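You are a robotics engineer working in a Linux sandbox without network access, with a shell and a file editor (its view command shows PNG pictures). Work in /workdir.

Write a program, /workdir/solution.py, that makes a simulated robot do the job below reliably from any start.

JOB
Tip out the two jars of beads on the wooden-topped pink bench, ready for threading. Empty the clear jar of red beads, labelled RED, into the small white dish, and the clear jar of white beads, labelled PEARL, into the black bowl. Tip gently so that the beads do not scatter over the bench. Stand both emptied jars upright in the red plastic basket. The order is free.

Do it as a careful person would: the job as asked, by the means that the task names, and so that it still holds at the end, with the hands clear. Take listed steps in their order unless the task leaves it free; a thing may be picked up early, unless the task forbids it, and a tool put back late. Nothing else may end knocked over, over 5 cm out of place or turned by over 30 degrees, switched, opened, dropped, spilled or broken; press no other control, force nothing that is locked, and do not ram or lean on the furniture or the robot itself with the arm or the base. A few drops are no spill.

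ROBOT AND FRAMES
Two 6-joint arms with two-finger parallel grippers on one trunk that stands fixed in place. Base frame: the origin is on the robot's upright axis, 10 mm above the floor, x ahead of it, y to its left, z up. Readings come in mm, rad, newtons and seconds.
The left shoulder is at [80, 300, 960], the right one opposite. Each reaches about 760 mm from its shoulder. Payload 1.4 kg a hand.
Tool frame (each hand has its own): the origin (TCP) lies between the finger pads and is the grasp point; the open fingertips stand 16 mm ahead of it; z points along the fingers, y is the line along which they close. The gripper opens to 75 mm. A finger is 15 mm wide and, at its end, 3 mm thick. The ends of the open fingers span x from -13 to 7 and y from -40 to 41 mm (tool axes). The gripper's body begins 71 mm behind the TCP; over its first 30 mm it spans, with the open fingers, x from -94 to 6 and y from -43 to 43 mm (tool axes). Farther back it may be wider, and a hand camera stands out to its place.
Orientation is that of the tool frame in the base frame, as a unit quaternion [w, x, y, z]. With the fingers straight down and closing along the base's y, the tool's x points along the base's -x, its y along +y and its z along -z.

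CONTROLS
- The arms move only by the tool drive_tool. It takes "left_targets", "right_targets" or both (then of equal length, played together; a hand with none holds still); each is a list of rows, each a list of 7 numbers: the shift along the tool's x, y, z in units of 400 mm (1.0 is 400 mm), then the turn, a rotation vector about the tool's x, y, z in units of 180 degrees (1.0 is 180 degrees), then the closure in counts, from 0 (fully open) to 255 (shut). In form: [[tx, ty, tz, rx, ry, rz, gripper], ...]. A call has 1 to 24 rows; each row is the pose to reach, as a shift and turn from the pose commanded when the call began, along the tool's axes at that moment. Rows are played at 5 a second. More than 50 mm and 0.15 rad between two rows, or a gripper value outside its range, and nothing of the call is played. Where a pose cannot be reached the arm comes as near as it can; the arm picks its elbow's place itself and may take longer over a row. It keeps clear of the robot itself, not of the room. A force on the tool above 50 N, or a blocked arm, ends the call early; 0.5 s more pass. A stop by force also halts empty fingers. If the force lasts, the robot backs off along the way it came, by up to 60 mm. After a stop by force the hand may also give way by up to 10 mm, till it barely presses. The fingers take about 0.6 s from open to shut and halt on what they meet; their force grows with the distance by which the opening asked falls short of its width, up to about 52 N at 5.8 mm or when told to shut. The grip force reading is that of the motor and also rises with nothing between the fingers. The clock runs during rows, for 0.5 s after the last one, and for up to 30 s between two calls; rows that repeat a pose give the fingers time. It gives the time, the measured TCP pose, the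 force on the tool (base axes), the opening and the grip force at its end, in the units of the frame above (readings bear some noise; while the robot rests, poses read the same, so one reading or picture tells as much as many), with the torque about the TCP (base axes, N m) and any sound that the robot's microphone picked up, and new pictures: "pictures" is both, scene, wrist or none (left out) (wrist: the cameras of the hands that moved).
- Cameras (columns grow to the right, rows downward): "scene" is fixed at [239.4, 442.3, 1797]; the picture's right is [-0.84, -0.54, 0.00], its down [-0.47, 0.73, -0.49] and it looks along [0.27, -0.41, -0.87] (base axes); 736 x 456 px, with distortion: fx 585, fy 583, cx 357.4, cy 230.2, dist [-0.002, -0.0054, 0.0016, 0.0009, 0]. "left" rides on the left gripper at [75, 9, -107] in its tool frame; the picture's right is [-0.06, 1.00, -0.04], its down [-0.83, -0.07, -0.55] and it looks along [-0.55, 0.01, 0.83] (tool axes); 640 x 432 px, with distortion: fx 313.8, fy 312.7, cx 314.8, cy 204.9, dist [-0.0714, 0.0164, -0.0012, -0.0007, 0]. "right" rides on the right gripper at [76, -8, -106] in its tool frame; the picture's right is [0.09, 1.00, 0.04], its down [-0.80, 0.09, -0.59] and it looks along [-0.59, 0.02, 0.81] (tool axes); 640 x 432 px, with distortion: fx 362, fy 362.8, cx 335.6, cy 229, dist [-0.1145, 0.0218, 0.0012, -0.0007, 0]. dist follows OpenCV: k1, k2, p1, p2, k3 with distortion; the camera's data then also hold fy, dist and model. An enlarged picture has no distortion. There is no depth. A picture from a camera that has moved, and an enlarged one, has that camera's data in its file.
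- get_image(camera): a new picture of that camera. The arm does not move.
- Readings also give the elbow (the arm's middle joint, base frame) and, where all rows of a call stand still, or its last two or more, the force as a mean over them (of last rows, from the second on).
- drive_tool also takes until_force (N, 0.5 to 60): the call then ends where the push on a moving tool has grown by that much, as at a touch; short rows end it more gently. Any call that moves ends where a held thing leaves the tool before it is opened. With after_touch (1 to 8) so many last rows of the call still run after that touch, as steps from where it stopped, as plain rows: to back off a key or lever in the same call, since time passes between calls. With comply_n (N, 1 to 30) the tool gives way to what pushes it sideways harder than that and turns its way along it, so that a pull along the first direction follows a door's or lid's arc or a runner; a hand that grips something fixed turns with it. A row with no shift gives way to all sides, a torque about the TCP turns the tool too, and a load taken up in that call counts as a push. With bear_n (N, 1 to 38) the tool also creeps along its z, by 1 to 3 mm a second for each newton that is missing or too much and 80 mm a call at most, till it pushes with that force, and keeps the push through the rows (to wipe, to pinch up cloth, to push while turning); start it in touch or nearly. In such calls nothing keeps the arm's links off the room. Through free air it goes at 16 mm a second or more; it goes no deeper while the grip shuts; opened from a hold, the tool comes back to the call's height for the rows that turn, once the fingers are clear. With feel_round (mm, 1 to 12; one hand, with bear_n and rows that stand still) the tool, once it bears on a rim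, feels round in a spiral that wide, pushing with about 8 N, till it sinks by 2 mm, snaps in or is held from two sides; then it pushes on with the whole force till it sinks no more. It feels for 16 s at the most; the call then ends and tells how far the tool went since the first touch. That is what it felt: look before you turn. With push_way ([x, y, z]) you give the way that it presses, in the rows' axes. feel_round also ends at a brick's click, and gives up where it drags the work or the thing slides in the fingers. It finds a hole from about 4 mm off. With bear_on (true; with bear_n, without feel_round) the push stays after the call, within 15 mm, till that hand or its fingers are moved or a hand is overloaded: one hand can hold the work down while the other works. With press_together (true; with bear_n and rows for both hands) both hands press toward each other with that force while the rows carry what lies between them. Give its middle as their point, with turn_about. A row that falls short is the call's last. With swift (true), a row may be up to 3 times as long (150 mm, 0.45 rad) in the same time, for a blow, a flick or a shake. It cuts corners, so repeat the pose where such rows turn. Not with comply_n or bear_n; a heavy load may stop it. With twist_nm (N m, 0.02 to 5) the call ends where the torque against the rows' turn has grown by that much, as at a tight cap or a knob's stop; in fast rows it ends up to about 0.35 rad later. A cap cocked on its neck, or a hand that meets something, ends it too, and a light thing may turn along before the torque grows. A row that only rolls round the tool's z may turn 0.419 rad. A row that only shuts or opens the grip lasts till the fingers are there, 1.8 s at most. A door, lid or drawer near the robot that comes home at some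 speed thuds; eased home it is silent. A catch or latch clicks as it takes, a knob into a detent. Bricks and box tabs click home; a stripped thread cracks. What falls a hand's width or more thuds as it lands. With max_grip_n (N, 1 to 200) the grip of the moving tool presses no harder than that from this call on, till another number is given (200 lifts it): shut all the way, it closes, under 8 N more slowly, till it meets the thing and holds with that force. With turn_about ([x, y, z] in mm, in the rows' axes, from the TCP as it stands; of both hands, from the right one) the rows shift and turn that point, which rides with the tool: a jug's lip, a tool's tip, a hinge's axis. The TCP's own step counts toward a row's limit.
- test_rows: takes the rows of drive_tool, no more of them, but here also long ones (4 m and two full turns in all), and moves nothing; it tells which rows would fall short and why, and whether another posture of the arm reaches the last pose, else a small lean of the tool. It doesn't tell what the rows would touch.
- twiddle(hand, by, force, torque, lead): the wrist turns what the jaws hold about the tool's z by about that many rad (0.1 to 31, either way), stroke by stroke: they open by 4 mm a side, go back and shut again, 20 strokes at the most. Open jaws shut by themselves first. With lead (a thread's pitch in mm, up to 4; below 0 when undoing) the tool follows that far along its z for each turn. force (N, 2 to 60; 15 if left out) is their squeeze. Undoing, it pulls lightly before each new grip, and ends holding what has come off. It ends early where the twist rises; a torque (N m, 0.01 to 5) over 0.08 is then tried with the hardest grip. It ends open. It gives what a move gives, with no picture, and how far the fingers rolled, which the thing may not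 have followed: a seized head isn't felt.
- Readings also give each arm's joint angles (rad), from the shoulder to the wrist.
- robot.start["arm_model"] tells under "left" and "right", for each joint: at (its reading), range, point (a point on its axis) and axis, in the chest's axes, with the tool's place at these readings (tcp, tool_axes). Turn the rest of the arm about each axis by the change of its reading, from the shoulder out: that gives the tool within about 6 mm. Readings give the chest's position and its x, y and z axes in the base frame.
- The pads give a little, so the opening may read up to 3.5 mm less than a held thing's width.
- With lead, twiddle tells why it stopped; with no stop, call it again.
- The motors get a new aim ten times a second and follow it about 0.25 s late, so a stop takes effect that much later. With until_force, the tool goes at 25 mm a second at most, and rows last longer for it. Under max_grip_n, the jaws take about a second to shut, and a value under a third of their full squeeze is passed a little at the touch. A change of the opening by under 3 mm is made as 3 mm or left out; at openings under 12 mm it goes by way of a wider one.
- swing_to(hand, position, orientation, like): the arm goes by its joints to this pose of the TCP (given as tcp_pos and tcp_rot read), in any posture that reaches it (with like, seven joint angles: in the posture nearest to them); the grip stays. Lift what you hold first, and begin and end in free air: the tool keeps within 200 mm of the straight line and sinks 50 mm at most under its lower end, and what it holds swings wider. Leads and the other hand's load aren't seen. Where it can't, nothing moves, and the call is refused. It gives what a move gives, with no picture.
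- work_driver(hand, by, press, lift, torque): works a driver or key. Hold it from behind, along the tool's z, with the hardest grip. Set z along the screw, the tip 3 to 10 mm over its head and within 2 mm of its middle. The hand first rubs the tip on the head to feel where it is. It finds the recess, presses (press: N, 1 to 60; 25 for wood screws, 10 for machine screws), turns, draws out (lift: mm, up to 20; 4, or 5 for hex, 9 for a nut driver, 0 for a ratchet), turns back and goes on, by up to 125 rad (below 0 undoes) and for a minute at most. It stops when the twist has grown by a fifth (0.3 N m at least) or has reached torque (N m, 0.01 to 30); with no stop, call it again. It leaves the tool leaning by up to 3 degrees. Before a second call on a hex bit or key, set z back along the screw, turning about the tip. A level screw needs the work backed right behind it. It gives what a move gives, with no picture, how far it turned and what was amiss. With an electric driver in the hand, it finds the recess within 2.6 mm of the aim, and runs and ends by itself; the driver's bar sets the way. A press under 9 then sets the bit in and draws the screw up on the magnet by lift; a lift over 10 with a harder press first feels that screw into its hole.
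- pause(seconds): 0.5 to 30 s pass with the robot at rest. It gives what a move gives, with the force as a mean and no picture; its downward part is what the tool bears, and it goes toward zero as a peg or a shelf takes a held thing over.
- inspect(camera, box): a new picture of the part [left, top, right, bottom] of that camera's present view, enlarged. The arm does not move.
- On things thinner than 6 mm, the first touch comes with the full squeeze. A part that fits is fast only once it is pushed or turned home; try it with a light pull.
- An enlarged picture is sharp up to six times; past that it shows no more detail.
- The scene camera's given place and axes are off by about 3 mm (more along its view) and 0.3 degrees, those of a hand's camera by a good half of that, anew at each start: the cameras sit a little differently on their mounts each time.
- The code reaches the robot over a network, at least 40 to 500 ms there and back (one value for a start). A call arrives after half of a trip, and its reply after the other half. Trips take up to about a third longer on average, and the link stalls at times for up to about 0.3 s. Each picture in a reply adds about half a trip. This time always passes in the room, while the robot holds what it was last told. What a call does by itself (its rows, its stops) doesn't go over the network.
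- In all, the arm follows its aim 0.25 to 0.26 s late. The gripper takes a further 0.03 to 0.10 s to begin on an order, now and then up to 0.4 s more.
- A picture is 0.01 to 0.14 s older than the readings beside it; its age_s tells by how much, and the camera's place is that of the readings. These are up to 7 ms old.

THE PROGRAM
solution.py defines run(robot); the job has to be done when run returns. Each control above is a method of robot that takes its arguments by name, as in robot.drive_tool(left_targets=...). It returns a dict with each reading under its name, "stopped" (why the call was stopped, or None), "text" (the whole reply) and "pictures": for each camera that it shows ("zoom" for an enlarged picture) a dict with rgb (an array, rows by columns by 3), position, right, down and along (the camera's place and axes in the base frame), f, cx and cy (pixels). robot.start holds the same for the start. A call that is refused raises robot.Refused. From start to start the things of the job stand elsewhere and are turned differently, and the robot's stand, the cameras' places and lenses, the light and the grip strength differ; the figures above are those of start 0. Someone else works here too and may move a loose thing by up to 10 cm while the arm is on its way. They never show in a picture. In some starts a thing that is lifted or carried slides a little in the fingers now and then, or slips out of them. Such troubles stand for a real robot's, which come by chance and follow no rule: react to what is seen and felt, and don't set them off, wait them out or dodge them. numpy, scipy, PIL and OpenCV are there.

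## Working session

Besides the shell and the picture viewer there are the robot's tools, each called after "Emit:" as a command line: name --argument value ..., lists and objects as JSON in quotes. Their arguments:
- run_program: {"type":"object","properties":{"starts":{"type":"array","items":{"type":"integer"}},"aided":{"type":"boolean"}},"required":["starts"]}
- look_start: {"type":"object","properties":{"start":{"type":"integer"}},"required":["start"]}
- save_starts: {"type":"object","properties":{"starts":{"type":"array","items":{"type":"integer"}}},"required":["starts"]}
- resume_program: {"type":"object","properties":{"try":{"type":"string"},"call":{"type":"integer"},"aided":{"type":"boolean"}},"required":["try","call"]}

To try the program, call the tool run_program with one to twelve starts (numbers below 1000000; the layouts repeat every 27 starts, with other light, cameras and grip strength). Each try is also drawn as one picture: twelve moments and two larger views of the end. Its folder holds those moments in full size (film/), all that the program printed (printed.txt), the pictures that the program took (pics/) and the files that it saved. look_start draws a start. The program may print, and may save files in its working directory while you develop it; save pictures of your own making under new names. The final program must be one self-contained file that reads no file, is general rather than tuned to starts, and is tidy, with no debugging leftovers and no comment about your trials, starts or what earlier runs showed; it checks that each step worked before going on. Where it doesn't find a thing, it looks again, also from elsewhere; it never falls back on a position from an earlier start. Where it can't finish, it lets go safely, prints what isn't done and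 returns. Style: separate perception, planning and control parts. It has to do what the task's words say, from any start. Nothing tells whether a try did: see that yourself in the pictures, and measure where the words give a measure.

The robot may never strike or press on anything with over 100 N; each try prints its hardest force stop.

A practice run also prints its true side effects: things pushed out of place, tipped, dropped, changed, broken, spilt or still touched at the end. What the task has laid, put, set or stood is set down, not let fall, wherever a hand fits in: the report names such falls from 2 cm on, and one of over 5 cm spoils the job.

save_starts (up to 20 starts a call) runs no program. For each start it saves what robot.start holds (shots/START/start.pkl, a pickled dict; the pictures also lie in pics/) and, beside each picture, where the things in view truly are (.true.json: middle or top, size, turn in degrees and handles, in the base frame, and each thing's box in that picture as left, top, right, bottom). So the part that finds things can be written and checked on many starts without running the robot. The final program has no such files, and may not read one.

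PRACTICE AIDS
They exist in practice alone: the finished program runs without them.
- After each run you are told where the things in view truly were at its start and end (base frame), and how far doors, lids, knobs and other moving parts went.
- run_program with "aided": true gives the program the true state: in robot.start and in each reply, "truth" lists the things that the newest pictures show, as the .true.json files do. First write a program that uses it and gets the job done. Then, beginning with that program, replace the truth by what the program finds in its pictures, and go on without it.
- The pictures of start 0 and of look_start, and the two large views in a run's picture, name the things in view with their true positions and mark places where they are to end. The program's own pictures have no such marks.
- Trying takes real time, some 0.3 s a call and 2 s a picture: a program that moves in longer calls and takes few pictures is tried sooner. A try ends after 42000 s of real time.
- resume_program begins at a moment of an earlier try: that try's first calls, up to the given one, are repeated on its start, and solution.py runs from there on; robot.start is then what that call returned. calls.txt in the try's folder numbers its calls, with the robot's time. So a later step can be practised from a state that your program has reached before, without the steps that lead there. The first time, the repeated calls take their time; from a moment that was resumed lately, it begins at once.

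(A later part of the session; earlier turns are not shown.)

Emit:
run_program --starts '[1012,1013,1014,1015,1016,1017]'

```text
start 1012: the program ran to its end; ended at 484 s after 192 calls; force stops 0; side effects: spilled 69 ml or g; something was spilt; picture: runs/022_start1012/film.png
truly, at the start (base frame, mm): red bead jar middle [724.0, 246.0, 901.0], turned -83.0 degrees; bead dish middle [415.0, 88.0, 871.0], turned 170.0 degrees; narrow red basket top [389.0, -123.0, 855.0], turned -178.0 degrees; pearl bead jar middle [604.0, 47.0, 901.0], turned 108.0 degrees; tint bowl middle [385.0, 207.0, 879.0], turned 132.0 degrees; lace roll middle [398.0, -386.0, 866.0], turned 163.0 degrees; empty spool middle [384.0, -485.0, 878.0], turned 132.0 degrees; empty spool middle [419.0, -573.0, 878.0], turned -178.0 degrees; bead spoon middle [591.0, 274.0, 858.0], turned 141.0 degrees; plastic basket middle [389.0, -123.0, 882.0], turned -178.0 degrees; card core middle [411.0, -643.0, 878.0], turned -178.0 degrees; lace meter zero key middle [558.0, -531.0, 913.0], slid to -0.0 (shut 0.0, open 2.0); lace bench second upper drawer middle [483.0, -348.0, 585.0], slid to 0.0 (shut 0.0, open 340.0); spool winder switch middle [608.0, -192.0, 903.0], slid to -0.0 (shut 0.0, open 2.0); thread cone middle [423.0, -733.0, 910.0], turned -178.0 degrees; lace winder crank middle [585.0, -683.0, 883.0], turned to 0.0 degrees (shut 0.0, open 360.0)
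truly, at the end (base frame, mm): red bead jar middle [360.0, -204.0, 905.0], turned -114.0 degrees; bead dish middle [415.0, 88.0, 871.0], turned 170.0 degrees; narrow red basket top [389.0, -123.0, 855.0], turned -178.0 degrees; pearl bead jar middle [388.0, -42.0, 905.0], turned 104.0 degrees; tint bowl middle [385.0, 207.0, 879.0], turned 132.0 degrees; lace roll middle [398.0, -386.0, 866.0], turned 163.0 degrees; empty spool middle [384.0, -485.0, 878.0], turned 132.0 degrees; plastic basket middle [389.0, -123.0, 882.0], turned -178.0 degrees; empty spool middle [419.0, -573.0, 878.0], turned -178.0 degrees; bead spoon middle [591.0, 274.0, 858.0], turned 141.0 degrees; spool winder switch middle [608.0, -192.0, 903.0], slid to -0.0 (shut 0.0, open 2.0); lace meter zero key middle [558.0, -531.0, 913.0], slid to -0.0 (shut 0.0, open 2.0)
truly, parts that move: lace meter zero key slides from 0 (shut) to 2 (open) mm: -0 at the start, -0 to -0 on the way, -0 at the end; lace bench second upper drawer slides from 0 (shut) to 340 (open) mm: 0 at the start, 0 to 0 on the way, 0 at the end; spool winder switch slides from 0 (shut) to 2 (open) mm: -0 at the start, -0 to -0 on the way, -0 at the end; lace winder crank turns from 0 (shut) to 360 (open) degrees: 0 at the start, 0 to 0 on the way, 0 at the end; spool winder spindle turns from 0 (shut) to 360 (open) degrees: -0 at the start, -0 to -0 on the way, -0 at the end; gold sequins drawer slides from 0 (shut) to 115 (open) mm: 0 at the start, 0 to 0 on the way, 0 at the end; silver sequins drawer slides from 0 (shut) to 115 (open) mm: 0 at the start, 0 to 0 on the way, 0 at the end; orange sequins drawer slides from 0 (shut) to 115 (open) mm: 0 at the start, 0 to 0 on the way, 0 at the end
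Planning anew: the white dish has been moved.
Planning anew: no beads show in the white dish.
Not done: no beads have been tipped into the white dish.

start 1013: the program ran to its end; ended at 393 s after 174 calls; force stops 0; side effects: none; picture: runs/022_start1013/film.png
truly, at the start (base frame, mm): red bead jar middle [701.0, 23.0, 900.0], turned 87.0 degrees; bead dish middle [390.0, 166.0, 870.0], turned 79.0 degrees; narrow red basket top [426.0, -264.0, 853.0], turned 170.0 degrees; pearl bead jar middle [794.0, 155.0, 900.0], turned 56.0 degrees; tint bowl middle [432.0, -48.0, 877.0], turned 133.0 degrees; plastic basket middle [426.0, -264.0, 879.0], turned 170.0 degrees; shampoo bottle middle [544.0, 204.0, 951.0], turned -2.0 degrees; lace roll middle [411.0, -510.0, 864.0], turned 160.0 degrees; spool winder switch middle [623.0, -272.0, 902.0], slid to -0.0 (shut 0.0, open 2.0); bead spoon middle [616.0, 153.0, 857.0], turned -147.0 degrees; thread spool winder middle [667.0, -216.0, 951.0], turned -89.0 degrees; spool winder spindle middle [698.0, -265.0, 910.0], turned to -0.0 degrees (shut 0.0, open 360.0); empty spool middle [396.0, -608.0, 876.0], turned 125.0 degrees; lace bench second upper drawer middle [496.0, -426.0, 583.0], slid to 0.0 (shut 0.0, open 340.0); empty spool middle [429.0, -650.0, 876.0], turned -179.0 degrees; broad bangle middle [159.0, 636.0, 858.0], turned -179.0 degrees
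truly, at the end (base frame, mm): red bead jar middle [391.0, -279.0, 904.0], turned 42.0 degrees; bead dish middle [390.0, 166.0, 870.0], turned 79.0 degrees; narrow red basket top [426.0, -264.0, 853.0], turned 170.0 degrees; pearl bead jar middle [404.0, -181.0, 904.0], turned 41.0 degrees; tint bowl middle [432.0, -48.0, 877.0], turned 133.0 degrees; plastic basket middle [426.0, -264.0, 879.0], turned 170.0 degrees; lace roll middle [411.0, -510.0, 864.0], turned 160.0 degrees; shampoo bottle middle [544.0, 204.0, 951.0], turned -2.0 degrees; broad bangle middle [159.0, 636.0, 858.0], turned -179.0 degrees; empty spool middle [396.0, -608.0, 876.0], turned 125.0 degrees
truly, parts that move: spool winder switch slides from 0 (shut) to 2 (open) mm: -0 at the start, -0 to -0 on the way, -0 at the end; spool winder spindle turns from 0 (shut) to 360 (open) degrees: -0 at the start, -0 to -0 on the way, -0 at the end; lace bench second upper drawer slides from 0 (shut) to 340 (open) mm: 0 at the start, 0 to 0 on the way, 0 at the end; orange sequins drawer slides from 0 (shut) to 115 (open) mm: -0 at the start, -0 to -0 on the way, -0 at the end; white sequins drawer slides from 0 (shut) to 115 (open) mm: 0 at the start, 0 to 0 on the way, 0 at the end; black sequins drawer slides from 0 (shut) to 115 (open) mm: 0 at the start, 0 to 0 on the way, 0 at the end; lace meter zero key slides from 0 (shut) to 2 (open) mm: -0 at the start, -0 to -0 on the way, -0 at the end; rose sequins drawer slides from 0 (shut) to 115 (open) mm: 0 at the start, 0 to 0 on the way, 0 at the end

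start 1014: the program ran to its end; ended at 282 s after 131 calls; force stops 0; side effects: none; picture: runs/022_start1014/film.png
truly, at the start (base frame, mm): red bead jar middle [342.0, 923.0, 890.0], turned 176.0 degrees; bead dish middle [89.0, 621.0, 861.0], turned -139.0 degrees; narrow red basket top [378.0, 416.0, 844.0], turned 36.0 degrees; pearl bead jar middle [407.0, 782.0, 890.0], turned 154.0 degrees; tint bowl middle [281.0, 654.0, 868.0], turned 47.0 degrees; plastic basket middle [378.0, 416.0, 871.0], turned 36.0 degrees; lace roll middle [553.0, 191.0, 855.0], turned -118.0 degrees; spool winder switch middle [534.0, 482.0, 892.0], slid to -0.0 (shut 0.0, open 2.0); thread spool winder middle [528.0, 553.0, 942.0], turned -46.0 degrees; empty spool middle [648.0, 72.0, 868.0], turned -136.0 degrees; lace bench second upper drawer middle [545.0, 282.0, 574.0], slid to 0.0 (shut 0.0, open 340.0); spool winder spindle middle [584.0, 537.0, 901.0], turned to -0.0 degrees (shut 0.0, open 360.0); lace meter zero key middle [723.0, 197.0, 902.0], slid to -0.0 (shut 0.0, open 2.0); card core middle [689.0, 15.0, 868.0], turned -136.0 degrees; thread cone middle [759.0, -43.0, 895.0], turned -136.0 degrees; pearl stud middle [806.0, -122.0, 850.0], turned -136.0 degrees
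truly, at the end (base frame, mm): red bead jar middle [352.0, 469.0, 895.0], turned 92.0 degrees; bead dish middle [89.0, 621.0, 861.0], turned -139.0 degrees; pearl bead jar middle [389.0, 353.0, 895.0], turned 174.0 degrees; tint bowl middle [281.0, 654.0, 868.0], turned 47.0 degrees; plastic basket middle [386.0, 419.0, 871.0], turned 37.0 degrees; spool winder switch middle [534.0, 482.0, 892.0], slid to -0.0 (shut 0.0, open 2.0); lace roll middle [553.0, 191.0, 855.0], turned -118.0 degrees
truly, parts that move: spool winder switch slides from 0 (shut) to 2 (open) mm: -0 at the start, -0 to -0 on the way, -0 at the end; lace bench second upper drawer slides from 0 (shut) to 340 (open) mm: 0 at the start, 0 to 0 on the way, 0 at the end; spool winder spindle turns from 0 (shut) to 360 (open) degrees: -0 at the start, -0 to -0 on the way, -0 at the end; lace meter zero key slides from 0 (shut) to 2 (open) mm: -0 at the start, -0 to -0 on the way, -0 at the end; gold sequins drawer slides from 0 (shut) to 115 (open) mm: 0 at the start, 0 to 0 on the way, 0 at the end; teal sequins drawer slides from 0 (shut) to 115 (open) mm: 0 at the start, 0 to 0 on the way, 0 at the end; black sequins drawer slides from 0 (shut) to 115 (open) mm: 0 at the start, 0 to 0 on the way, 0 at the end; blue sequins drawer slides from 0 (shut) to 115 (open) mm: -0 at the start, -0 to -0 on the way, -0 at the end

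start 1015: the program ran to its end; ended at 518 s after 238 calls; force stops 0; side effects: none; picture: runs/022_start1015/film.png
truly, at the start (base frame, mm): red bead jar middle [774.0, -89.0, 894.0], turned 163.0 degrees; bead dish middle [396.0, 110.0, 864.0], turned -18.0 degrees; narrow red basket top [402.0, -314.0, 848.0], turned 172.0 degrees; pearl bead jar middle [728.0, 60.0, 894.0], turned 138.0 degrees; tint bowl middle [433.0, -20.0, 871.0], turned -38.0 degrees; plastic basket middle [402.0, -314.0, 874.0], turned 172.0 degrees; spool winder switch middle [567.0, -362.0, 896.0], slid to -0.0 (shut 0.0, open 2.0); thread spool winder middle [616.0, -311.0, 945.0], turned -95.0 degrees; spool winder spindle middle [642.0, -363.0, 904.0], turned to -0.0 degrees (shut 0.0, open 360.0); bead spoon middle [551.0, 75.0, 851.0], turned -148.0 degrees; lace bench second upper drawer middle [426.0, -504.0, 578.0], slid to 0.0 (shut 0.0, open 340.0); lace meter zero key middle [481.0, -694.0, 906.0], slid to -0.0 (shut 0.0, open 2.0); thread spool winder cord middle [801.0, -374.0, 864.0]; perfume box middle [827.0, -231.0, 906.0], turned -108.0 degrees
truly, at the end (base frame, mm): red bead jar middle [401.0, -371.0, 898.0], turned 109.0 degrees; bead dish middle [396.0, 110.0, 864.0], turned -18.0 degrees; narrow red basket top [402.0, -314.0, 848.0], turned 172.0 degrees; pearl bead jar middle [416.0, -242.0, 898.0], turned 82.0 degrees; tint bowl middle [433.0, -20.0, 871.0], turned -38.0 degrees; plastic basket middle [402.0, -314.0, 874.0], turned 172.0 degrees; spool winder switch middle [567.0, -362.0, 896.0], slid to -0.0 (shut 0.0, open 2.0); lace roll middle [370.0, -597.0, 859.0], turned -138.0 degrees
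truly, parts that move: spool winder switch slides from 0 (shut) to 2 (open) mm: -0 at the start, -0 to -0 on the way, -0 at the end; spool winder spindle turns from 0 (shut) to 360 (open) degrees: -0 at the start, -0 to -0 on the way, -0 at the end; lace bench second upper drawer slides from 0 (shut) to 340 (open) mm: 0 at the start, 0 to 0 on the way, 0 at the end; lace meter zero key slides from 0 (shut) to 2 (open) mm: -0 at the start, -0 to -0 on the way, -0 at the end; orange sequins drawer slides from 0 (shut) to 115 (open) mm: 0 at the start, 0 to 0 on the way, 0 at the end; rose sequins drawer slides from 0 (shut) to 115 (open) mm: 0 at the start, 0 to 0 on the way, 0 at the end; white sequins drawer slides from 0 (shut) to 115 (open) mm: 0 at the start, 0 to 0 on the way, 0 at the end; gold beads drawer slides from 0 (shut) to 115 (open) mm: 0 at the start, 0 to 0 on the way, 0 at the end

start 1016: the program ran to its end; ended at 433 s after 190 calls; force stops 0; side effects: none; picture: runs/022_start1016/film.png
truly, at the start (base frame, mm): red bead jar middle [606.0, 32.0, 896.0], turned 106.0 degrees; bead dish middle [432.0, 94.0, 866.0], turned 63.0 degrees; narrow red basket top [414.0, -318.0, 850.0], turned -165.0 degrees; pearl bead jar middle [753.0, -51.0, 896.0], turned -84.0 degrees; tint bowl middle [429.0, -43.0, 874.0], turned 158.0 degrees; plastic basket middle [414.0, -318.0, 876.0], turned -165.0 degrees; spool winder switch middle [598.0, -348.0, 898.0], slid to -0.0 (shut 0.0, open 2.0); lace roll middle [399.0, -536.0, 861.0], turned -165.0 degrees; bead spoon middle [590.0, 126.0, 853.0], turned 151.0 degrees; thread spool winder middle [649.0, -298.0, 947.0], turned -96.0 degrees; spool winder spindle middle [673.0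, -351.0, 906.0], turned to -0.0 degrees (shut 0.0, open 360.0); empty spool middle [364.0, -649.0, 873.0], turned 174.0 degrees; lace meter zero key middle [502.0, -676.0, 908.0], slid to -0.0 (shut 0.0, open 2.0); empty spool middle [359.0, -699.0, 873.0], turned 174.0 degrees; thread spool winder cord middle [832.0, -366.0, 866.0]
truly, at the end (base frame, mm): red bead jar middle [435.0, -371.0, 900.0], turned 94.0 degrees; bead dish middle [432.0, 94.0, 866.0], turned 63.0 degrees; narrow red basket top [414.0, -318.0, 850.0], turned -165.0 degrees; pearl bead jar middle [397.0, -249.0, 900.0], turned -154.0 degrees; tint bowl middle [429.0, -43.0, 874.0], turned 158.0 degrees; plastic basket middle [414.0, -318.0, 876.0], turned -165.0 degrees; lace roll middle [399.0, -536.0, 861.0], turned -165.0 degrees; spool winder switch middle [598.0, -348.0, 898.0], slid to -0.0 (shut 0.0, open 2.0); empty spool middle [364.0, -649.0, 873.0], turned 174.0 degrees
truly, parts that move: spool winder switch slides from 0 (shut) to 2 (open) mm: -0 at the start, -0 to -0 on the way, -0 at the end; spool winder spindle turns from 0 (shut) to 360 (open) degrees: -0 at the start, -0 to -0 on the way, -0 at the end; lace meter zero key slides from 0 (shut) to 2 (open) mm: -0 at the start, -0 to -0 on the way, -0 at the end; silver sequins drawer slides from 0 (shut) to 115 (open) mm: 0 at the start, 0 to 0 on the way, 0 at the end; green sequins drawer slides from 0 (shut) to 115 (open) mm: 0 at the start, 0 to 0 on the way, 0 at the end; gold sequins drawer slides from 0 (shut) to 115 (open) mm: 0 at the start, 0 to 0 on the way, 0 at the end; teal sequins drawer slides from 0 (shut) to 115 (open) mm: 0 at the start, 0 to 0 on the way, 0 at the end; black sequins drawer slides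 from 0 (shut) to 115 (open) mm: 0 at the start, 0 to 0 on the way, 0 at the end
Planning anew: something on the bench has been moved.

start 1017: the program ran to its end; ended at 356 s after 161 calls; force stops 0; side effects: none; picture: runs/022_start1017/film.png
truly, at the start (base frame, mm): red bead jar middle [752.0, 126.0, 900.0], turned 156.0 degrees; bead dish middle [386.0, 118.0, 870.0], turned 141.0 degrees; narrow red basket top [412.0, -237.0, 854.0], turned 171.0 degrees; pearl bead jar middle [577.0, -58.0, 900.0], turned -28.0 degrees; tint bowl middle [420.0, -24.0, 877.0], turned -110.0 degrees; plastic basket middle [412.0, -237.0, 880.0], turned 171.0 degrees; spool winder switch middle [575.0, -313.0, 902.0], slid to -0.0 (shut 0.0, open 2.0); bead spoon middle [535.0, 153.0, 857.0], turned 171.0 degrees; lace roll middle [364.0, -485.0, 864.0], turned 134.0 degrees; thread spool winder middle [624.0, -263.0, 951.0], turned -95.0 degrees; spool winder spindle middle [650.0, -315.0, 910.0], turned to -0.0 degrees (shut 0.0, open 360.0); empty spool middle [305.0, -603.0, 877.0], turned -143.0 degrees; lace bench second upper drawer middle [432.0, -453.0, 584.0], slid to 0.0 (shut 0.0, open 340.0); lace meter zero key middle [485.0, -643.0, 912.0], slid to -0.0 (shut 0.0, open 2.0); thread spool winder cord middle [809.0, -327.0, 870.0]; bulb box middle [755.0, -92.0, 907.0], turned 76.0 degrees
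truly, at the end (base frame, mm): red bead jar middle [379.0, -249.0, 904.0], turned 115.0 degrees; bead dish middle [386.0, 118.0, 870.0], turned 141.0 degrees; narrow red basket top [412.0, -237.0, 854.0], turned 171.0 degrees; pearl bead jar middle [395.0, -160.0, 904.0], turned -24.0 degrees; tint bowl middle [420.0, -24.0, 877.0], turned -110.0 degrees; plastic basket middle [412.0, -237.0, 880.0], turned 171.0 degrees; lace roll middle [364.0, -485.0, 864.0], turned 134.0 degrees; empty spool middle [305.0, -603.0, 877.0], turned -143.0 degrees; bead spoon middle [535.0, 153.0, 857.0], turned 171.0 degrees; spool winder switch middle [575.0, -313.0, 902.0], slid to -0.0 (shut 0.0, open 2.0)
truly, parts that move: spool winder switch slides from 0 (shut) to 2 (open) mm: -0 at the start, -0 to -0 on the way, -0 at the end; spool winder spindle turns from 0 (shut) to 360 (open) degrees: -0 at the start, -0 to -0 on the way, -0 at the end; lace bench second upper drawer slides from 0 (shut) to 340 (open) mm: 0 at the start, 0 to 0 on the way, 0 at the end; lace meter zero key slides from 0 (shut) to 2 (open) mm: -0 at the start, -0 to -0 on the way, -0 at the end; black sequins drawer slides from 0 (shut) to 115 (open) mm: 0 at the start, 0 to 0 on the way, 0 at the end; blue sequins drawer slides from 0 (shut) to 115 (open) mm: 0 at the start, 0 to 0 on the way, 0 at the end; gold sequins drawer slides from 0 (shut) to 115 (open) mm: 0 at the start, 0 to 0 on the way, 0 at the end; teal sequins drawer slides from 0 (shut) to 115 (open) mm: 0 at the start, 0 to 0 on the way, 0 at the end
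Planning anew: the PEARL jar is not seen upright where it was put.
```

```bash
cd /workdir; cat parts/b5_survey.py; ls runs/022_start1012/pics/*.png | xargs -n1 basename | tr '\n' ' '
```

```text
class Survey:
    """What is known of the bench and the things on it."""

    def __init__(self):
        self.top = Estimate([850.0], [15])  # the height of a workbench, until it is measured
        self.bowl = Round("black bowl", "black", self.top, [49, 5.5, 55], [2, 2, 1.5])
        self.dish = Round("white dish", "white", self.top, [45, 5.5, 40], [2, 2, 1.5])
        self.basket = Basket("red basket", "red", self.top, [85, 130, 60], [6, 9, 3])
        self.jars = [Jar("jar", "milky", self.top, [36, 3.6, 100], [0.7, 0.7, 1.5]) for _ in range(2)]
        self.things = [self.bowl, self.dish, self.basket, *self.jars]
        self.views = []
        self.bench = None

    @property
    def middle(self):
        return np.mean([thing.foot for thing in self.things], 0)

    def glance(self, view):
        """Place the things roughly from the scene camera alone, to know where to look."""
        self.views.append(view)
        self.bowl.put(self.bowl.search([view], np.array([300.0, 0]), 900, rise=15)[1])
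        for count, thing in enumerate(self.things[1:], 1):
            thing.put(thing.search([view], self.bowl.foot, 520, self.things[:count])[1])

    def measure(self):
        """Calibrate the cameras and the arms against all views, and find the things in them."""
        cameras = [estimate for view in self.views for estimate in view.estimates]
        evidence = Pairing.among(self.views)
        Fit(cameras).run(evidence, [30, 20, 12, 8, 5, 3, 2, 1.5, 1, 0.7, 0.5])
        middle = self.middle
        for count, thing in enumerate(self.things):
            match, place = thing.search(self.views, middle, 500, self.things[:count], rise=3 if count else 25)
            say(thing.name, round(match, 2), place)  #dbg
            if match < 0.25:
                raise StepFailed(f"no {thing.name} was found")
            thing.put(place)
            if count == 0:
                self.top.value[:] = place[2]
            evidence += [Sighting(view, thing) for view in self.views]
            if thing is self.dish:
                Fit(cameras + [self.top, self.bowl.place, self.dish.place]).run(evidence, [5, 4, 3, 2, 1.5, 1])
        Fit(self.basket.estimates[1:]).run([Sighting(view, self.basket) for view in self.views], [6, 5, 4, 3, 2])
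        shapes = [estimate for thing in self.things for estimate in thing.estimates]
        Fit(cameras + shapes).run(evidence, [2, 1.5, 1, 0.7, 0.5, 0.5])
        self.bench = Bench(self.views, self.things)
        self.jars.sort(key=self._redness, reverse=True)
        self.jars[0].name, self.jars[1].name = "RED jar", "PEARL jar"
        say([(t.name, t.foot, t.size.value) for t in self.things], [self._redness(j) for j in self.jars])  #dbg

    def _redness(self, jar):
        beads = jar.foot + np.r_[circle(24, 12, 12), circle(24, 25, 12)]
        tints = [sample(view.tint, view.project(beads))[:, 0] for view in self.views
                 if sample(view.clear, view.project(beads)).min() > 0.99]
        return np.median(np.percentile(tints, 70, axis=1))

    def _search_around(self, thing, views, reach, others):
        others = [other for other in others if other is not thing and {type(thing), type(other)} != {Jar, Basket}]
        return thing.search(views, thing.foot, reach, others)

    def has_left(self, thing, views, others):
        """Whether the views show the thing clearly better somewhere nearby than at its place."""
        here, _ = thing.best_of(views, np.array([[*thing.foot, thing.place.value[2]]]), [4, 4, 0, 0])
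        there, place = self._search_around(thing, views, 120, others)
        say('  left?', thing.name, round(here, 2), round(there, 2), place[:2] - thing.foot[:2])  #dbg
        return there > max(here + 0.15, 0.3) and norm(place[:3] - thing.foot) > 15

    def _find_fallen(self, jar, views, reach, others, upright_match):
        """Take the jar as fallen if the views show it clearly better so than upright."""
        match, lie = jar.search_fallen(views, reach, set(others) & set(self.jars) - {jar})
        say('  fallen?', round(match, 2), lie[:3, 3], lie[:3, 2])  #dbg
        raised = lie[2, 3] - self.bench.height
        if match < max(upright_match + 0.1, 0.4) or (raised < 10 and lie[2, 2] > np.cos(12 * DEG)):
            return False
        jar.put(np.r_[lie[:3, 3], 0])
        jar.raised, jar.lean = raised, lie[:3, :3]
        return True

    def find_again(self, thing, views, reach, others):
        """Look for a thing within the reach of where it was last; tells whether it was found."""
        match, place = self._search_around(thing, views, reach, others)
        say('  again', thing.name, round(match, 2), place[:2] - thing.foot[:2])  #dbg
        if thing in self.jars and len(views) > 2 and self._find_fallen(thing, views, reach, others, match):
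            return True
        if match < 0.3:
            return False
        contents = {jar: inverse(thing.pose) @ jar.pose for jar in self.jars
                    if thing is self.basket and self.in_basket(jar)}
        place[3] -= np.pi * round((place[3] - thing.place.value[2]) / np.pi)
        thing.put(place)
        if thing in self.jars:
            self.stand(thing, place)
        Fit([thing.place]).run([Sighting(view, thing) for view in views], [3, 2, 1.5, 1, 1])
        for jar, seat in contents.items():
            self.stand(jar, thing.pose @ seat[:, 3])
        return True

    def stand(self, jar, foot):
        jar.put(np.r_[foot[:2], 0, 0])
        jar.raised, jar.lean = self.basket.FLOOR * self.in_basket(jar), np.eye(3)

    def vessel_for(self, jar):
        return self.dish if jar is self.jars[0] else self.bowl

    def looks_empty(self, vessel, view):
        speckle = view.speckle(vessel.foot + vessel.height * UP + np.r_[circle(8, -10, 6), circle(18, -10, 10)])
        say('  speckle', vessel.name, speckle)  #dbg
        return speckle is not None and speckle < 0.02

    def in_basket(self, jar):
        return self.basket.footprint(jar.foot) < -jar.radius / 2

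    def hemmed_in(self, jar):
        return jar.fallen or self.in_basket(jar)


class Watch:
    """Notices from the scene camera that something has left its place: bare wood shows where it stood."""

    def __init__(self, view, survey):
        self.view = view
        bench, cells = survey.bench, survey.bench.cells
        near = np.min([thing.footprint(cells) for thing in survey.things], 0) < 200
        pixels = view.project(cells[near & (bench.inset(cells) > 10) & (bench.back.depth(cells) > 10)])
        watched = cv2.fillPoly(np.zeros_like(view.clear), [cv2.convexHull(np.int32(pixels))], 1)
        self.watched = watched * cv2.erode(view.clear, np.ones((25, 25))) > 0
        self.wood = np.median(view.tint[self.watched & (view.colours["wood"] > 0.5)], 0)

    def forget(self, thing):
        self.watched &= cv2.dilate(thing.silhouette(self.view), np.ones((9, 9))) == 0

    def _wood_only_in(self, first, second):
        """The pixels that are bare wood in the first view and not in the second."""
        a, b = ((view.tint - self.wood)[..., :2] for view in (first, second))
        pixels = (norm(a) < 0.13) & (norm(b) > 0.22) & (norm(a - b) > 0.2)
        return ndimage.binary_opening(pixels & self.watched & (first.clear * second.clear > 0), np.ones((3, 3)))

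    def bared(self, view):
        return self._wood_only_in(view, self.view)

    def gone(self, view, things):
        bared = self.bared(view)
        return [thing for thing in things if thing.silhouette(view)[bared].sum() > 15]

    def covered(self, view):
        return self._wood_only_in(self.view, view)
000_left.png 000_right.png 000_scene.png 004_scene.png 006_left.png 010_left.png 013_left.png 015_left.png 018_left.png 021_left.png 023_left.png 026_left.png 031_right.png 035_right.png 038_right.png 040_right.png 043_right.png 047_right.png 050_right.png 052_right.png 057_left.png 058_scene.png 060_left.png 061_scene.png 063_left.png 065_left.png 068_left.png 071_left.png 074_left.png 075_scene.png 077_left.png 078_scene.png 080_left.png 081_scene.png 087_left.png 091_scene.png 093_left.png 094_scene.png 097_left.png 098_scene.png 108_left.png 111_left.png 112_scene.png 114_left.png 115_scene.png 117_left.png 119_left.png 121_left.png 125_left.png 128_left.png 129_scene.png 131_scene.png 134_left.png 135_scene.png 138_left.png 139_scene.png 150_left.png 153_left.png 154_scene.png 156_left.png 157_scene.png 159_left.png 161_left.png 163_left.png 166_left.png 169_left.png 170_scene.png 172_left.png 173_scene.png 175_left.png 176_scene.png 181_left.png 185_scene.png 187_left.png 188_scene.png 190_left.png 191_scene.png 196_left.png 201_left.png 202_scene.png 205_left.png 206_scene.png 215_left.png 217_scene.png 218_scene.png 
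```

View /workdir/runs/022_start1012/film.png

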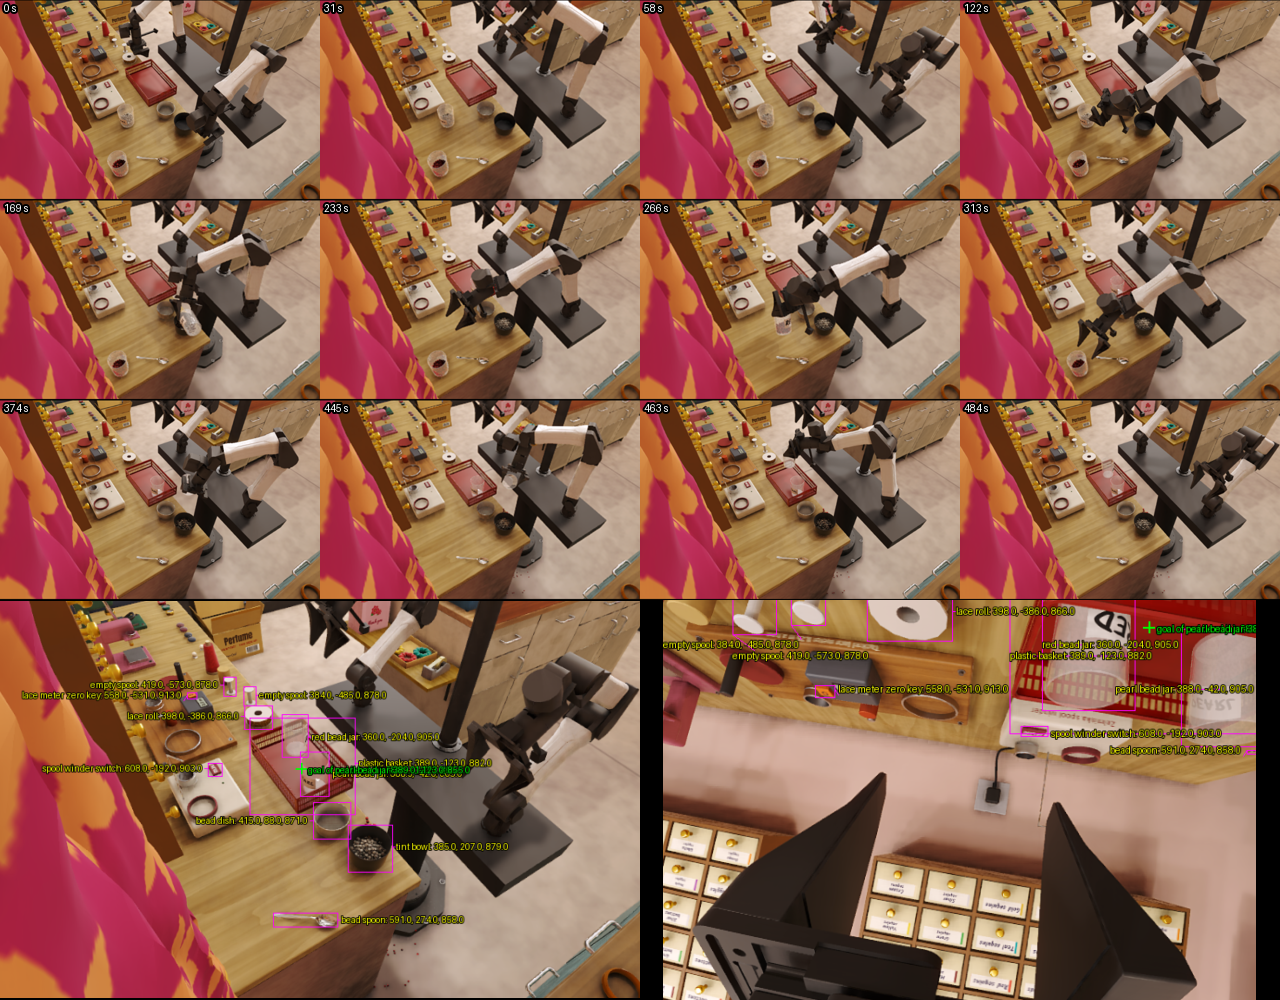

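```bash
cd /workdir && cat parts/b2_things.py parts/b1_views.py
```

```text
# ---------------------------------------------------------- perception: things

def climb(score, tries, spread, rounds):
    """The numbers with the best score, by a random search: each round scatters copies of the best tries."""
    random = np.random.default_rng(0)
    for copies, scatter, keep in rounds:
        tries = np.repeat(tries, copies, 0)
        tries += random.normal(0, scatter, tries.shape) * random.uniform(0.2, 1.3, (len(tries), 1)) * spread
        scores = np.concatenate([score(part) for part in np.array_split(tries, len(tries) // 600 + 1)])
        tries = tries[np.argsort(-scores)[:keep]]
    return tries[0]


class Thing:
    """A thing of the job. It rests on a level base, and its frame is at the middle of its foot."""

    HEADINGS = [0.0]

    def __init__(self, name, colour, base, size, size_spread):
        self.name, self.colour, self.base = name, colour, base
        self.place = Estimate(np.zeros(3), [30, 30, 0.2])  # x, y, heading
        self.size = Estimate(size, size_spread)
        self.raised, self.lean = 0.0, np.eye(3)

    @property
    def estimates(self):
        return [self.base, self.place, self.size]

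    @property
    def foot(self):
        return np.r_[self.place.value[:2], self.base.value + self.raised]

    @property
    def pose(self):
        return pose(self.lean @ rot(2, self.place.value[2]), self.foot)

    @property
    def height(self):
        return self.size.value[2]

    def silhouette(self, view):
        """The pixels of the view that the thing covers, and a little more."""
        rim = self.outline(np.array([1e3, 0, 0]))[0]
        pixels = view.project(apply(self.pose, np.r_[rim, rim * [1, 1, 0]]))
        mask = cv2.fillPoly(np.zeros_like(view.clear), [cv2.convexHull(np.int32(pixels.round()))], 1)
        return cv2.dilate(mask, np.ones((7, 7)))

    def colour_match(self, views, poses):
        """For each pose, how far the thing's colour shows within it and not around it."""
        shares = []
        for probes in self.probes():
            points, hits, seen = apply(poses, probes), 0, 0
            for view in views:
                pixels = view.project(points)
                clear = sample(view.clear, pixels)
                hits += (sample(view.colours[self.colour], pixels) * clear).mean(-1)
                seen += clear.mean(-1)
            shares.append(hits / np.maximum(seen, 0.4 + 0.25 * len(views)))
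        return shares[0] - 0.5 * shares[1]

    def edge_match(self, views, poses, crisp=False):
        """For each pose, how far the thing's outline runs along edges."""
        hits, seen = 0, 0
        for view in views:
            points, directions = self.outline(apply(inverse(poses), view.eye[None])[..., 0, :])
            pixels = view.project(apply(poses, points))
            x, y = np.moveaxis(unit(view.project(apply(poses, points + directions)) - pixels), -1, 0)
            clear = sample(view.clear, pixels)
            edges = sample(view.crisp_edges if crisp else view.edges, pixels)
            hits += ((edges * stack(x * x - y * y, 2 * x * y)).sum(-1) * clear).mean(-1)
            seen += clear.mean(-1)
        return hits / np.maximum(seen, 0.4 + 0.25 * len(views))

    def match(self, views, poses):
        return self.edge_match(views, poses) * ramp(self.colour_match(views, poses), 0, 0.7)

    def best_of(self, views, places, jitter, favour=0.0):
        """Refine the likeliest of the places (x, y, z, heading); gives the best match and its place."""
        def poses():
            return pose(rot(2, places[:, 3]), places[:, :3])

        places = np.c_[places, np.zeros(len(places)) + favour]
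        places = places[np.argsort(-self.colour_match(views, poses()))[:500]]
        random = np.random.default_rng(0)
        jitter = np.r_[jitter, 0]
        for copies, keep in ((3, 100), (6, 30), (10, 10), (15, 1)):
            places = np.repeat(places, copies, 0) + random.uniform(-1, 1, (copies * len(places), 5)) * jitter
            scores = self.match(views, poses()) + places[:, 4]
            places, jitter = places[np.argsort(-scores)[:keep]], 0.55 * jitter
        return scores.max(), places[0, :4]

    def search(self, views, middle, reach, others=(), rise=0.0):
        """The best match and its place around `middle`, apart from the other things."""
        step = self.size.value[0] / 4
        offsets = np.arange(-reach, reach, step)
        places = grid(offsets, offsets, [0], self.HEADINGS).reshape(-1, 4)
        places = places[norm(places[:, :2]) <= reach] + np.r_[middle[:2], self.base.value, 0]
        for other in others:
            places = places[other.footprint(places[:, :3]) > 20]
        jitter = [step, step, rise, 0.4 * (len(self.HEADINGS) > 1)]
        return self.best_of(views, places, jitter, -norm(places[:, :2] - middle[:2]) / 5000)

    def put(self, place):
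        self.place.value[:] = self.place.mean[:] = place[[0, 1, 3]]


class Round(Thing):
    """An open cup. Its size is its radius at the rim, how much less that is at the foot, and its height."""

    WALL = 1.8

    @property
    def radius(self):
        return self.size.value[0]

    def _face(self, eyes, rim, insets, floor, sides):
        """Points of one face's edges, and the edges' directions: along the rim, the foot and the two sides.

        `rim` holds angles from the side that faces the eye, and `insets` how far the points lie within the wall.
        """
        radius, taper, height = self.size.value
        heights = np.r_[np.full(len(rim), height), np.full(10, floor), np.tile(np.linspace(6, height - 4, sides), 2)]
        level_radius = radius - taper * (1 - eyes[..., None, 2] / height)
        half = np.arccos(np.minimum(level_radius / norm(eyes[..., None, :2]), 1))
        angles = bearing(eyes)[..., None] + np.r_[rim, np.zeros(10 + 2 * sides)]
        angles = angles + half * np.r_[0 * rim, np.linspace(-0.9, 0.9, 10), np.repeat([-1, 1], sides)]
        outward = level(angles)
        radii = radius - taper * (1 - heights / height) - insets
        on_side = np.arange(len(heights))[:, None] >= len(rim) + 10
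        directions = np.where(on_side, UP + taper / height * outward, level(angles + np.pi / 2))
        return radii[:, None] * outward + heights[:, None] * UP, directions

    def outline(self, eyes):
        """Points of the edges that show from the eyes, and the edges' directions, in the thing's frame."""
        rim = np.arange(32) * np.pi / 16
        return self._face(eyes, rim, self.WALL * np.r_[ramp(np.cos(rim), 0.1, 0.5), np.zeros(30)], 0, 10)

    def probes(self):
        """Points within the thing and points around it."""
        within = np.r_[circle(0.7 * self.radius, 0.6 * self.height, 7), circle(0.2 * self.radius, 25, 3)]
        return within, circle(self.radius + 30, self.height / 2, 8)

    def footprint(self, points):
        """Horizontal distance from the thing's side, below zero within it."""
        return segment_distance(points, self.foot, self.foot + self.height * self.lean[:, 2]) - self.radius

    def distance(self, points):
        local = (points - self.foot) @ self.lean - UP * self.height / 2
        return corner_distance(norm(local[..., :2]) - self.radius, np.abs(local[..., 2]) - self.height / 2)


class Jar(Round):
    """A clear cup, whose floor shows through its wall."""

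    FLOOR = 4.0
    EMPTY_WEIGHT, FULL_WEIGHT = 0.4, 2.3  # N

    def outline(self, eyes):
        return self._face(eyes, np.arange(32) * np.pi / 16, self.WALL / 3, self.FLOOR, 10)

    @property
    def fallen(self):
        return self.lean[2, 2] < 1

    def facing(self, direction, foot):
        """The jar's pose at this foot, with its x axis turned toward the direction."""
        return pose(self.lean @ rot(2, bearing(direction @ self.lean)), foot)

    def search_fallen(self, views, reach, others):
        """The best match and its pose around the jar's place, if it may lie, lean or stand on something."""
        def poses(lies):
            """From the middle of the rim and the turn about x and y."""
            axes = from_rotvec(stack(lies[:, 3], lies[:, 4], 0))
            return pose(axes, lies[:, :3] - self.height * axes[..., 2])

        span = np.array([reach, reach, 20, 1.8, 1.8])
        lies = self.foot @ np.eye(3, 5) + span * np.random.default_rng(0).uniform(-1, 1, (80000, 5))
        lies = lies[np.all([norm(lies[:, 3:]) < 1.8] + [jar.footprint(lies[:, :3]) > 20 for jar in others], 0)]
        tilts = norm(lies[:, 3:])
        lies[:, 2] += 12 + self.height * np.maximum(np.cos(tilts), 0) + self.radius * np.sin(tilts)
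        lies = lies[np.argsort(-self.colour_match(views, poses(lies)))[:15000]]
        rounds = (1, 0, 1500), (8, 1, 500), (15, 0.8, 200), (20, 0.6, 80), (30, 0.45, 40), (40, 0.3, 20), (60, 0.15, 1)
        best = poses(climb(lambda lie: self.edge_match(views, poses(lie)), lies, [7, 7, 6, 0.2, 0.2], rounds)[None])
        return self.match(views, best)[0], best[0]

    def spheres(self, grasp):
        """Spheres (x, y, z, radius) that cover the jar, in the frame of a tool that holds it so."""
        centres = np.r_[circle(self.radius - 16, 14, 6), circle(self.radius - 16, self.height - 14, 6),
                        [UP * self.height / 2]]
        return np.c_[apply(inverse(grasp), centres), [20] * 12 + [self.radius + 5]]


def side_grasp(pitch, height, short, roll=0.0):
    """The tool's pose in the jar's frame: pitched down, at a height, short of the jar's axis, and rolled aside."""
    return pose(rot(0, roll) @ rot(1, np.pi / 2 + pitch), stack(-short, 0, height))


def grasp_numbers(grasp):
    """The pitch, height, shortfall and roll of a grasp."""
    return np.array([np.arctan2(-grasp[2, 2], -grasp[2, 0]), grasp[2, 3], -grasp[0, 3], np.arcsin(grasp[2, 1])])


def grasps_differ(first, second):
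    return np.any(np.abs(grasp_numbers(first) - grasp_numbers(second)) > [6 * DEG, 7, 7, 6 * DEG])


class NearJar(Jar):
    """A jar so near to a hand's camera that both faces of its wall show."""

    FAIR_MATCH = 0.17

    def __init__(self, jar):
        super().__init__(jar.name, jar.colour, jar.base, jar.size.value, np.zeros(3))
        self.lean = jar.lean

    def outline(self, eyes):
        outer = self._face(eyes, np.linspace(-1.3, 1.3, 24), 0, 1, 20)
        inner = self._face(eyes, np.arange(36) * np.pi / 18, self.WALL, self.FLOOR, 20)
        return np.concatenate([outer, inner], -2)

    def _best(self, match, guesses, spread):
        """The numbers that match best, and whether they match fairly. The first of the guesses is the likeliest."""
        def score(tries):
            return match(tries) / self.FAIR_MATCH - 0.09 * np.log1p(norm((tries - guesses[0]) / spread) ** 2)

        rounds = (3500, 1, 400), (12, 0.3, 120), (15, 0.15, 25), (25, 0.08, 8), (40, 0.04, 1)
        best = climb(score, guesses, spread, rounds)
        NearJar.last = round(match(best[None])[0] / self.FAIR_MATCH, 2)  #dbg
        return best, match(best[None])[0] > self.FAIR_MATCH

    def standing(self, view, foot, spread):
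        """Where the jar's foot is, and whether the jar shows clearly there, near the place expected."""
        def match(feet):
            return self.edge_match([view], pose(self.lean, feet), crisp=True)

        seen, clear = self._best(match, [foot], spread)
        return seen, clear and norm(seen - foot) < 4 * spread


class HeldJar(NearJar):
    """A jar in the fingers. Its outline includes the edges of its label, lest one be taken for the rim."""

    FAIR_MATCH = 0.13

    def outline(self, eyes):
        radius, taper, height = self.size.value
        shares = np.repeat([[0.3], [0.7]], 24, 0)
        angles = bearing(eyes)[..., None] + np.tile(np.linspace(-1.3, 1.3, 24), 2)
        label = (radius - taper * (1 - shares)) * level(angles) + shares * height * UP, level(angles + np.pi / 2)
        return np.concatenate([super().outline(eyes), label], -2)

    def seat(self, views, grasp):
        """The grasp after the jar may have slid and pivoted from this one, and whether the jar shows clearly so."""
        def match(seats):
            jars = inverse(shifted(side_grasp(*seats[:, :4].T), stack(0, seats[:, 4], 0)))
            return np.mean([self.edge_match([view], view.tool @ jars, crisp=True) for view in views], 0)

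        pitch, height, short, roll = grasp_numbers(grasp)
        guesses = stack(pitch, np.r_[height, 65, 77, 89, 100], short, roll, 0)
        seat, clear = self._best(match, guesses, np.array([6 * DEG, 9, 7, 4 * DEG, 1.5]))
        return side_grasp(*seat[:4]), clear


class Basket(Thing):
    """An open box. Its size is half its width, half its length, and its height."""

    HEADINGS = np.arange(0, np.pi, 0.35)
    FLOOR = 4.0

    def outline(self, eyes):
        """Points of the rim and its directions, in the basket's frame."""
        turns = np.repeat(np.arange(4) * np.pi / 2, 16)
        directions = level(turns + np.pi / 2)
        along = np.tile(np.linspace(-0.92, 0.92, 16), 4)[:, None]
        return (level(turns) + along * directions + UP) * self.size.value, directions

    def probes(self):
        rim = self.outline(None)[0][::5]
        return rim * [0.8, 0.85, 0.3], rim * [1.5, 1.35, 0.5]

    def footprint(self, points):
        local = np.abs((points - self.foot) @ self.pose[:3, :3]) - self.size.value
        return corner_distance(local[..., 0], local[..., 1])

    def distance(self, points):
        return corner_distance(np.abs(self.footprint(points) + 3) - 3, points[..., 2] - self.foot[2] - self.height)


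# -------------------------------------------------------- perception: pictures

TO_TINT = np.float32([[1, 0, 0], [-1, -1, 1], [0, 1, 0]])  # from log RGB to redness, blueness and lightness
CONTRAST = np.float32([1.5, 1.5, 1.0])                     # how much a change of each makes an edge


def sample(image, pixels):
    """Bilinear samples of an image at pixels (... x 2); zero outside of it."""
    flat = pixels.reshape(-1, 2).astype(np.float32)
    padded = np.r_[flat, np.zeros((1024 - len(flat) % 1024, 2), np.float32)].reshape(-1, 1024, 2)
    values = cv2.remap(image, padded, None, cv2.INTER_LINEAR)
    return values.reshape((-1,) + image.shape[2:])[:len(flat)].reshape(pixels.shape[:-1] + image.shape[2:])


def blur(image, width):
    return cv2.GaussianBlur(np.float32(image), (0, 0), width)


class View:
    """A picture and its camera, whose pose depends on some estimates."""

    def __init__(self, picture, estimates):
        self.rgb, self.estimates = picture["rgb"], estimates
        self.pose = self.locate()
        self.focus = np.array([picture["f"], picture.get("fy", picture["f"])])
        self.centre = np.array([picture["cx"], picture["cy"]])
        self.distortion = np.array(picture.get("dist", np.zeros(5)), float)
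        self.smooth = blur(self.rgb, 0.8) + 10
        self.tint = np.log(self.smooth) @ TO_TINT
        self.clear = np.zeros(self.rgb.shape[:2], np.float32)  # 1 where the robot hides nothing
        self.clear[3:-3, 3:-3] = 1

    def locate(self):
        raise NotImplementedError

    @property
    def eye(self):
        return self.pose[:3, 3]

    @cached_property
    def colours(self):
        """For each colour, how well each pixel has it (0 to 1)."""
        redness, blueness, lightness = cv2.split(self.tint)
        red, wood = ramp(redness, 0.3, 0.55), ramp(blueness, -0.2, -0.34)
        pale = ramp(lightness, 4.1, 4.5) * (1 - wood) * ramp(blueness, 0.25, 0.1)
        return {"red": red * ramp(redness + blueness, 0.1, 0.3), "black": ramp(lightness, 4.5, 4.0) * (1 - red),
                "white": pale * ramp(redness, 0.25, 0.12), "milky": pale, "wood": wood * ramp(redness, 0.6, 0.45)}

    @cached_property
    def edges(self):
        """The direction of the edge at each pixel as a vector at twice its angle, of length 0 to 1."""
        across, down = (cv2.Sobel(self.tint * CONTRAST, -1, *order) / 8 for order in ((1, 0), (0, 1)))
        energy = (across ** 2 + down ** 2).sum(2) + 0.02 ** 2
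        return blur(cv2.merge([(down ** 2 - across ** 2).sum(2) / energy, -2 * (across * down).sum(2) / energy]), 0.8)

    @cached_property
    def crisp_edges(self):
        """The edges without the broad ones of shading."""
        return self.edges - 0.8 * blur(self.edges, 6)

    def speckle(self, points):
        """How mottled the picture is at the points, as over a heap of beads; None if they are hidden."""
        pixels = self.project(points)
        pixels = pixels[sample(self.clear, pixels) > 0.99]
        if len(pixels) < 0.7 * len(points):
            return None
        width = self.focus[0] * 1.2 / norm(points.mean(0) - self.eye)
        lightness = blur(self.tint[..., 2], width)
        across, down = (cv2.Sobel(lightness, -1, *order) * width / 8 for order in ((1, 0), (0, 1)))
        a, b, c = (sample(blur(product_, 2 * width), pixels) for product_ in (across ** 2, across * down, down ** 2))
        return np.median(np.sqrt(np.abs(a + c - np.hypot(a - c, 2 * b))))

    def project(self, points):
        return self.project_local((points - self.eye) @ self.pose[:3, :3])

    def project_local(self, points):
        depth = np.maximum(points[..., 2], 1e-3)
        x, y = np.clip(points[..., 0] / depth, -9, 9), np.clip(points[..., 1] / depth, -9, 9)
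        k1, k2, p1, p2, k3 = self.distortion
        r2 = np.minimum(x * x + y * y, 2.5)
        gain = 1 + r2 * (k1 + r2 * (k2 + r2 * k3))
        return self.centre + self.focus * stack(x * gain + 2 * p1 * x * y + p2 * (r2 + 2 * x * x),
                                                y * gain + 2 * p2 * x * y + p1 * (r2 + 2 * y * y))

    def rays(self, pixels):
        """Directions of the pixels in the camera's axes."""
        rays = np.tile(UP, pixels.shape[:-1] + (1,))
        for _ in range(10):
            rays[..., :2] += (pixels - self.project_local(rays)) / self.focus
        return unit(rays)

    def hide(self, centres, radii):
        """Mark the pixels that these spheres cover."""
        for centre, radius in zip(centres, radii):
            ray = centre - self.eye
            if ray @ self.pose[:3, 2] > radius:
                across = unit(np.cross(ray, self.pose[:3, 1]))
                axes = np.c_[across, np.cross(unit(ray), across), unit(ray)]
                outline = self.project(apply(pose(axes, centre), circle(radius, 0, 12)))
                cv2.fillPoly(self.clear, [np.int32(outline)], 0)


class SceneView(View):
    """A picture from the fixed camera, whose given pose is off by a small turn and shift."""

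    def __init__(self, picture, error):
        self.given, self.error = camera_pose(picture), error
        super().__init__(picture, [error])

    def locate(self):
        return pose(from_rotvec(self.error.value[:3]) @ self.given[:3, :3], self.given[:3, 3] + self.error.value[3:])


class HandView(View):
    """A picture from a hand's camera, whose pose follows from the arm's model and the play in its joints."""

    def __init__(self, picture, model, angles, link_angles, load):
        picture['state'] = (model.hand, angles, link_angles, load, model.error.copy())  #dbg
        self.model, self.angles = model, link_angles
        self.torque = model.weight_torque(angles, load)
        self.mount = inverse(model.nominal(angles)) @ camera_pose(picture)
        self.play = Estimate(np.zeros(6), np.array([0.12, 0.06, 0.06, 0.08, 0.1, 0.1]) * DEG)
        super().__init__(picture, [model.calibration, self.play])
        self.hide(apply(self.tool, model.hand_spheres[:, :3]), 1.25 * model.hand_spheres[:, 3] + 2)

    @property
    def tool(self):
        error = self.model.error
        return self.model.forward(self.angles + error[:6] + error[6:12] * self.torque + self.play.value)

    def locate(self):
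        return self.tool @ self.mount @ self.model.mount_error
```

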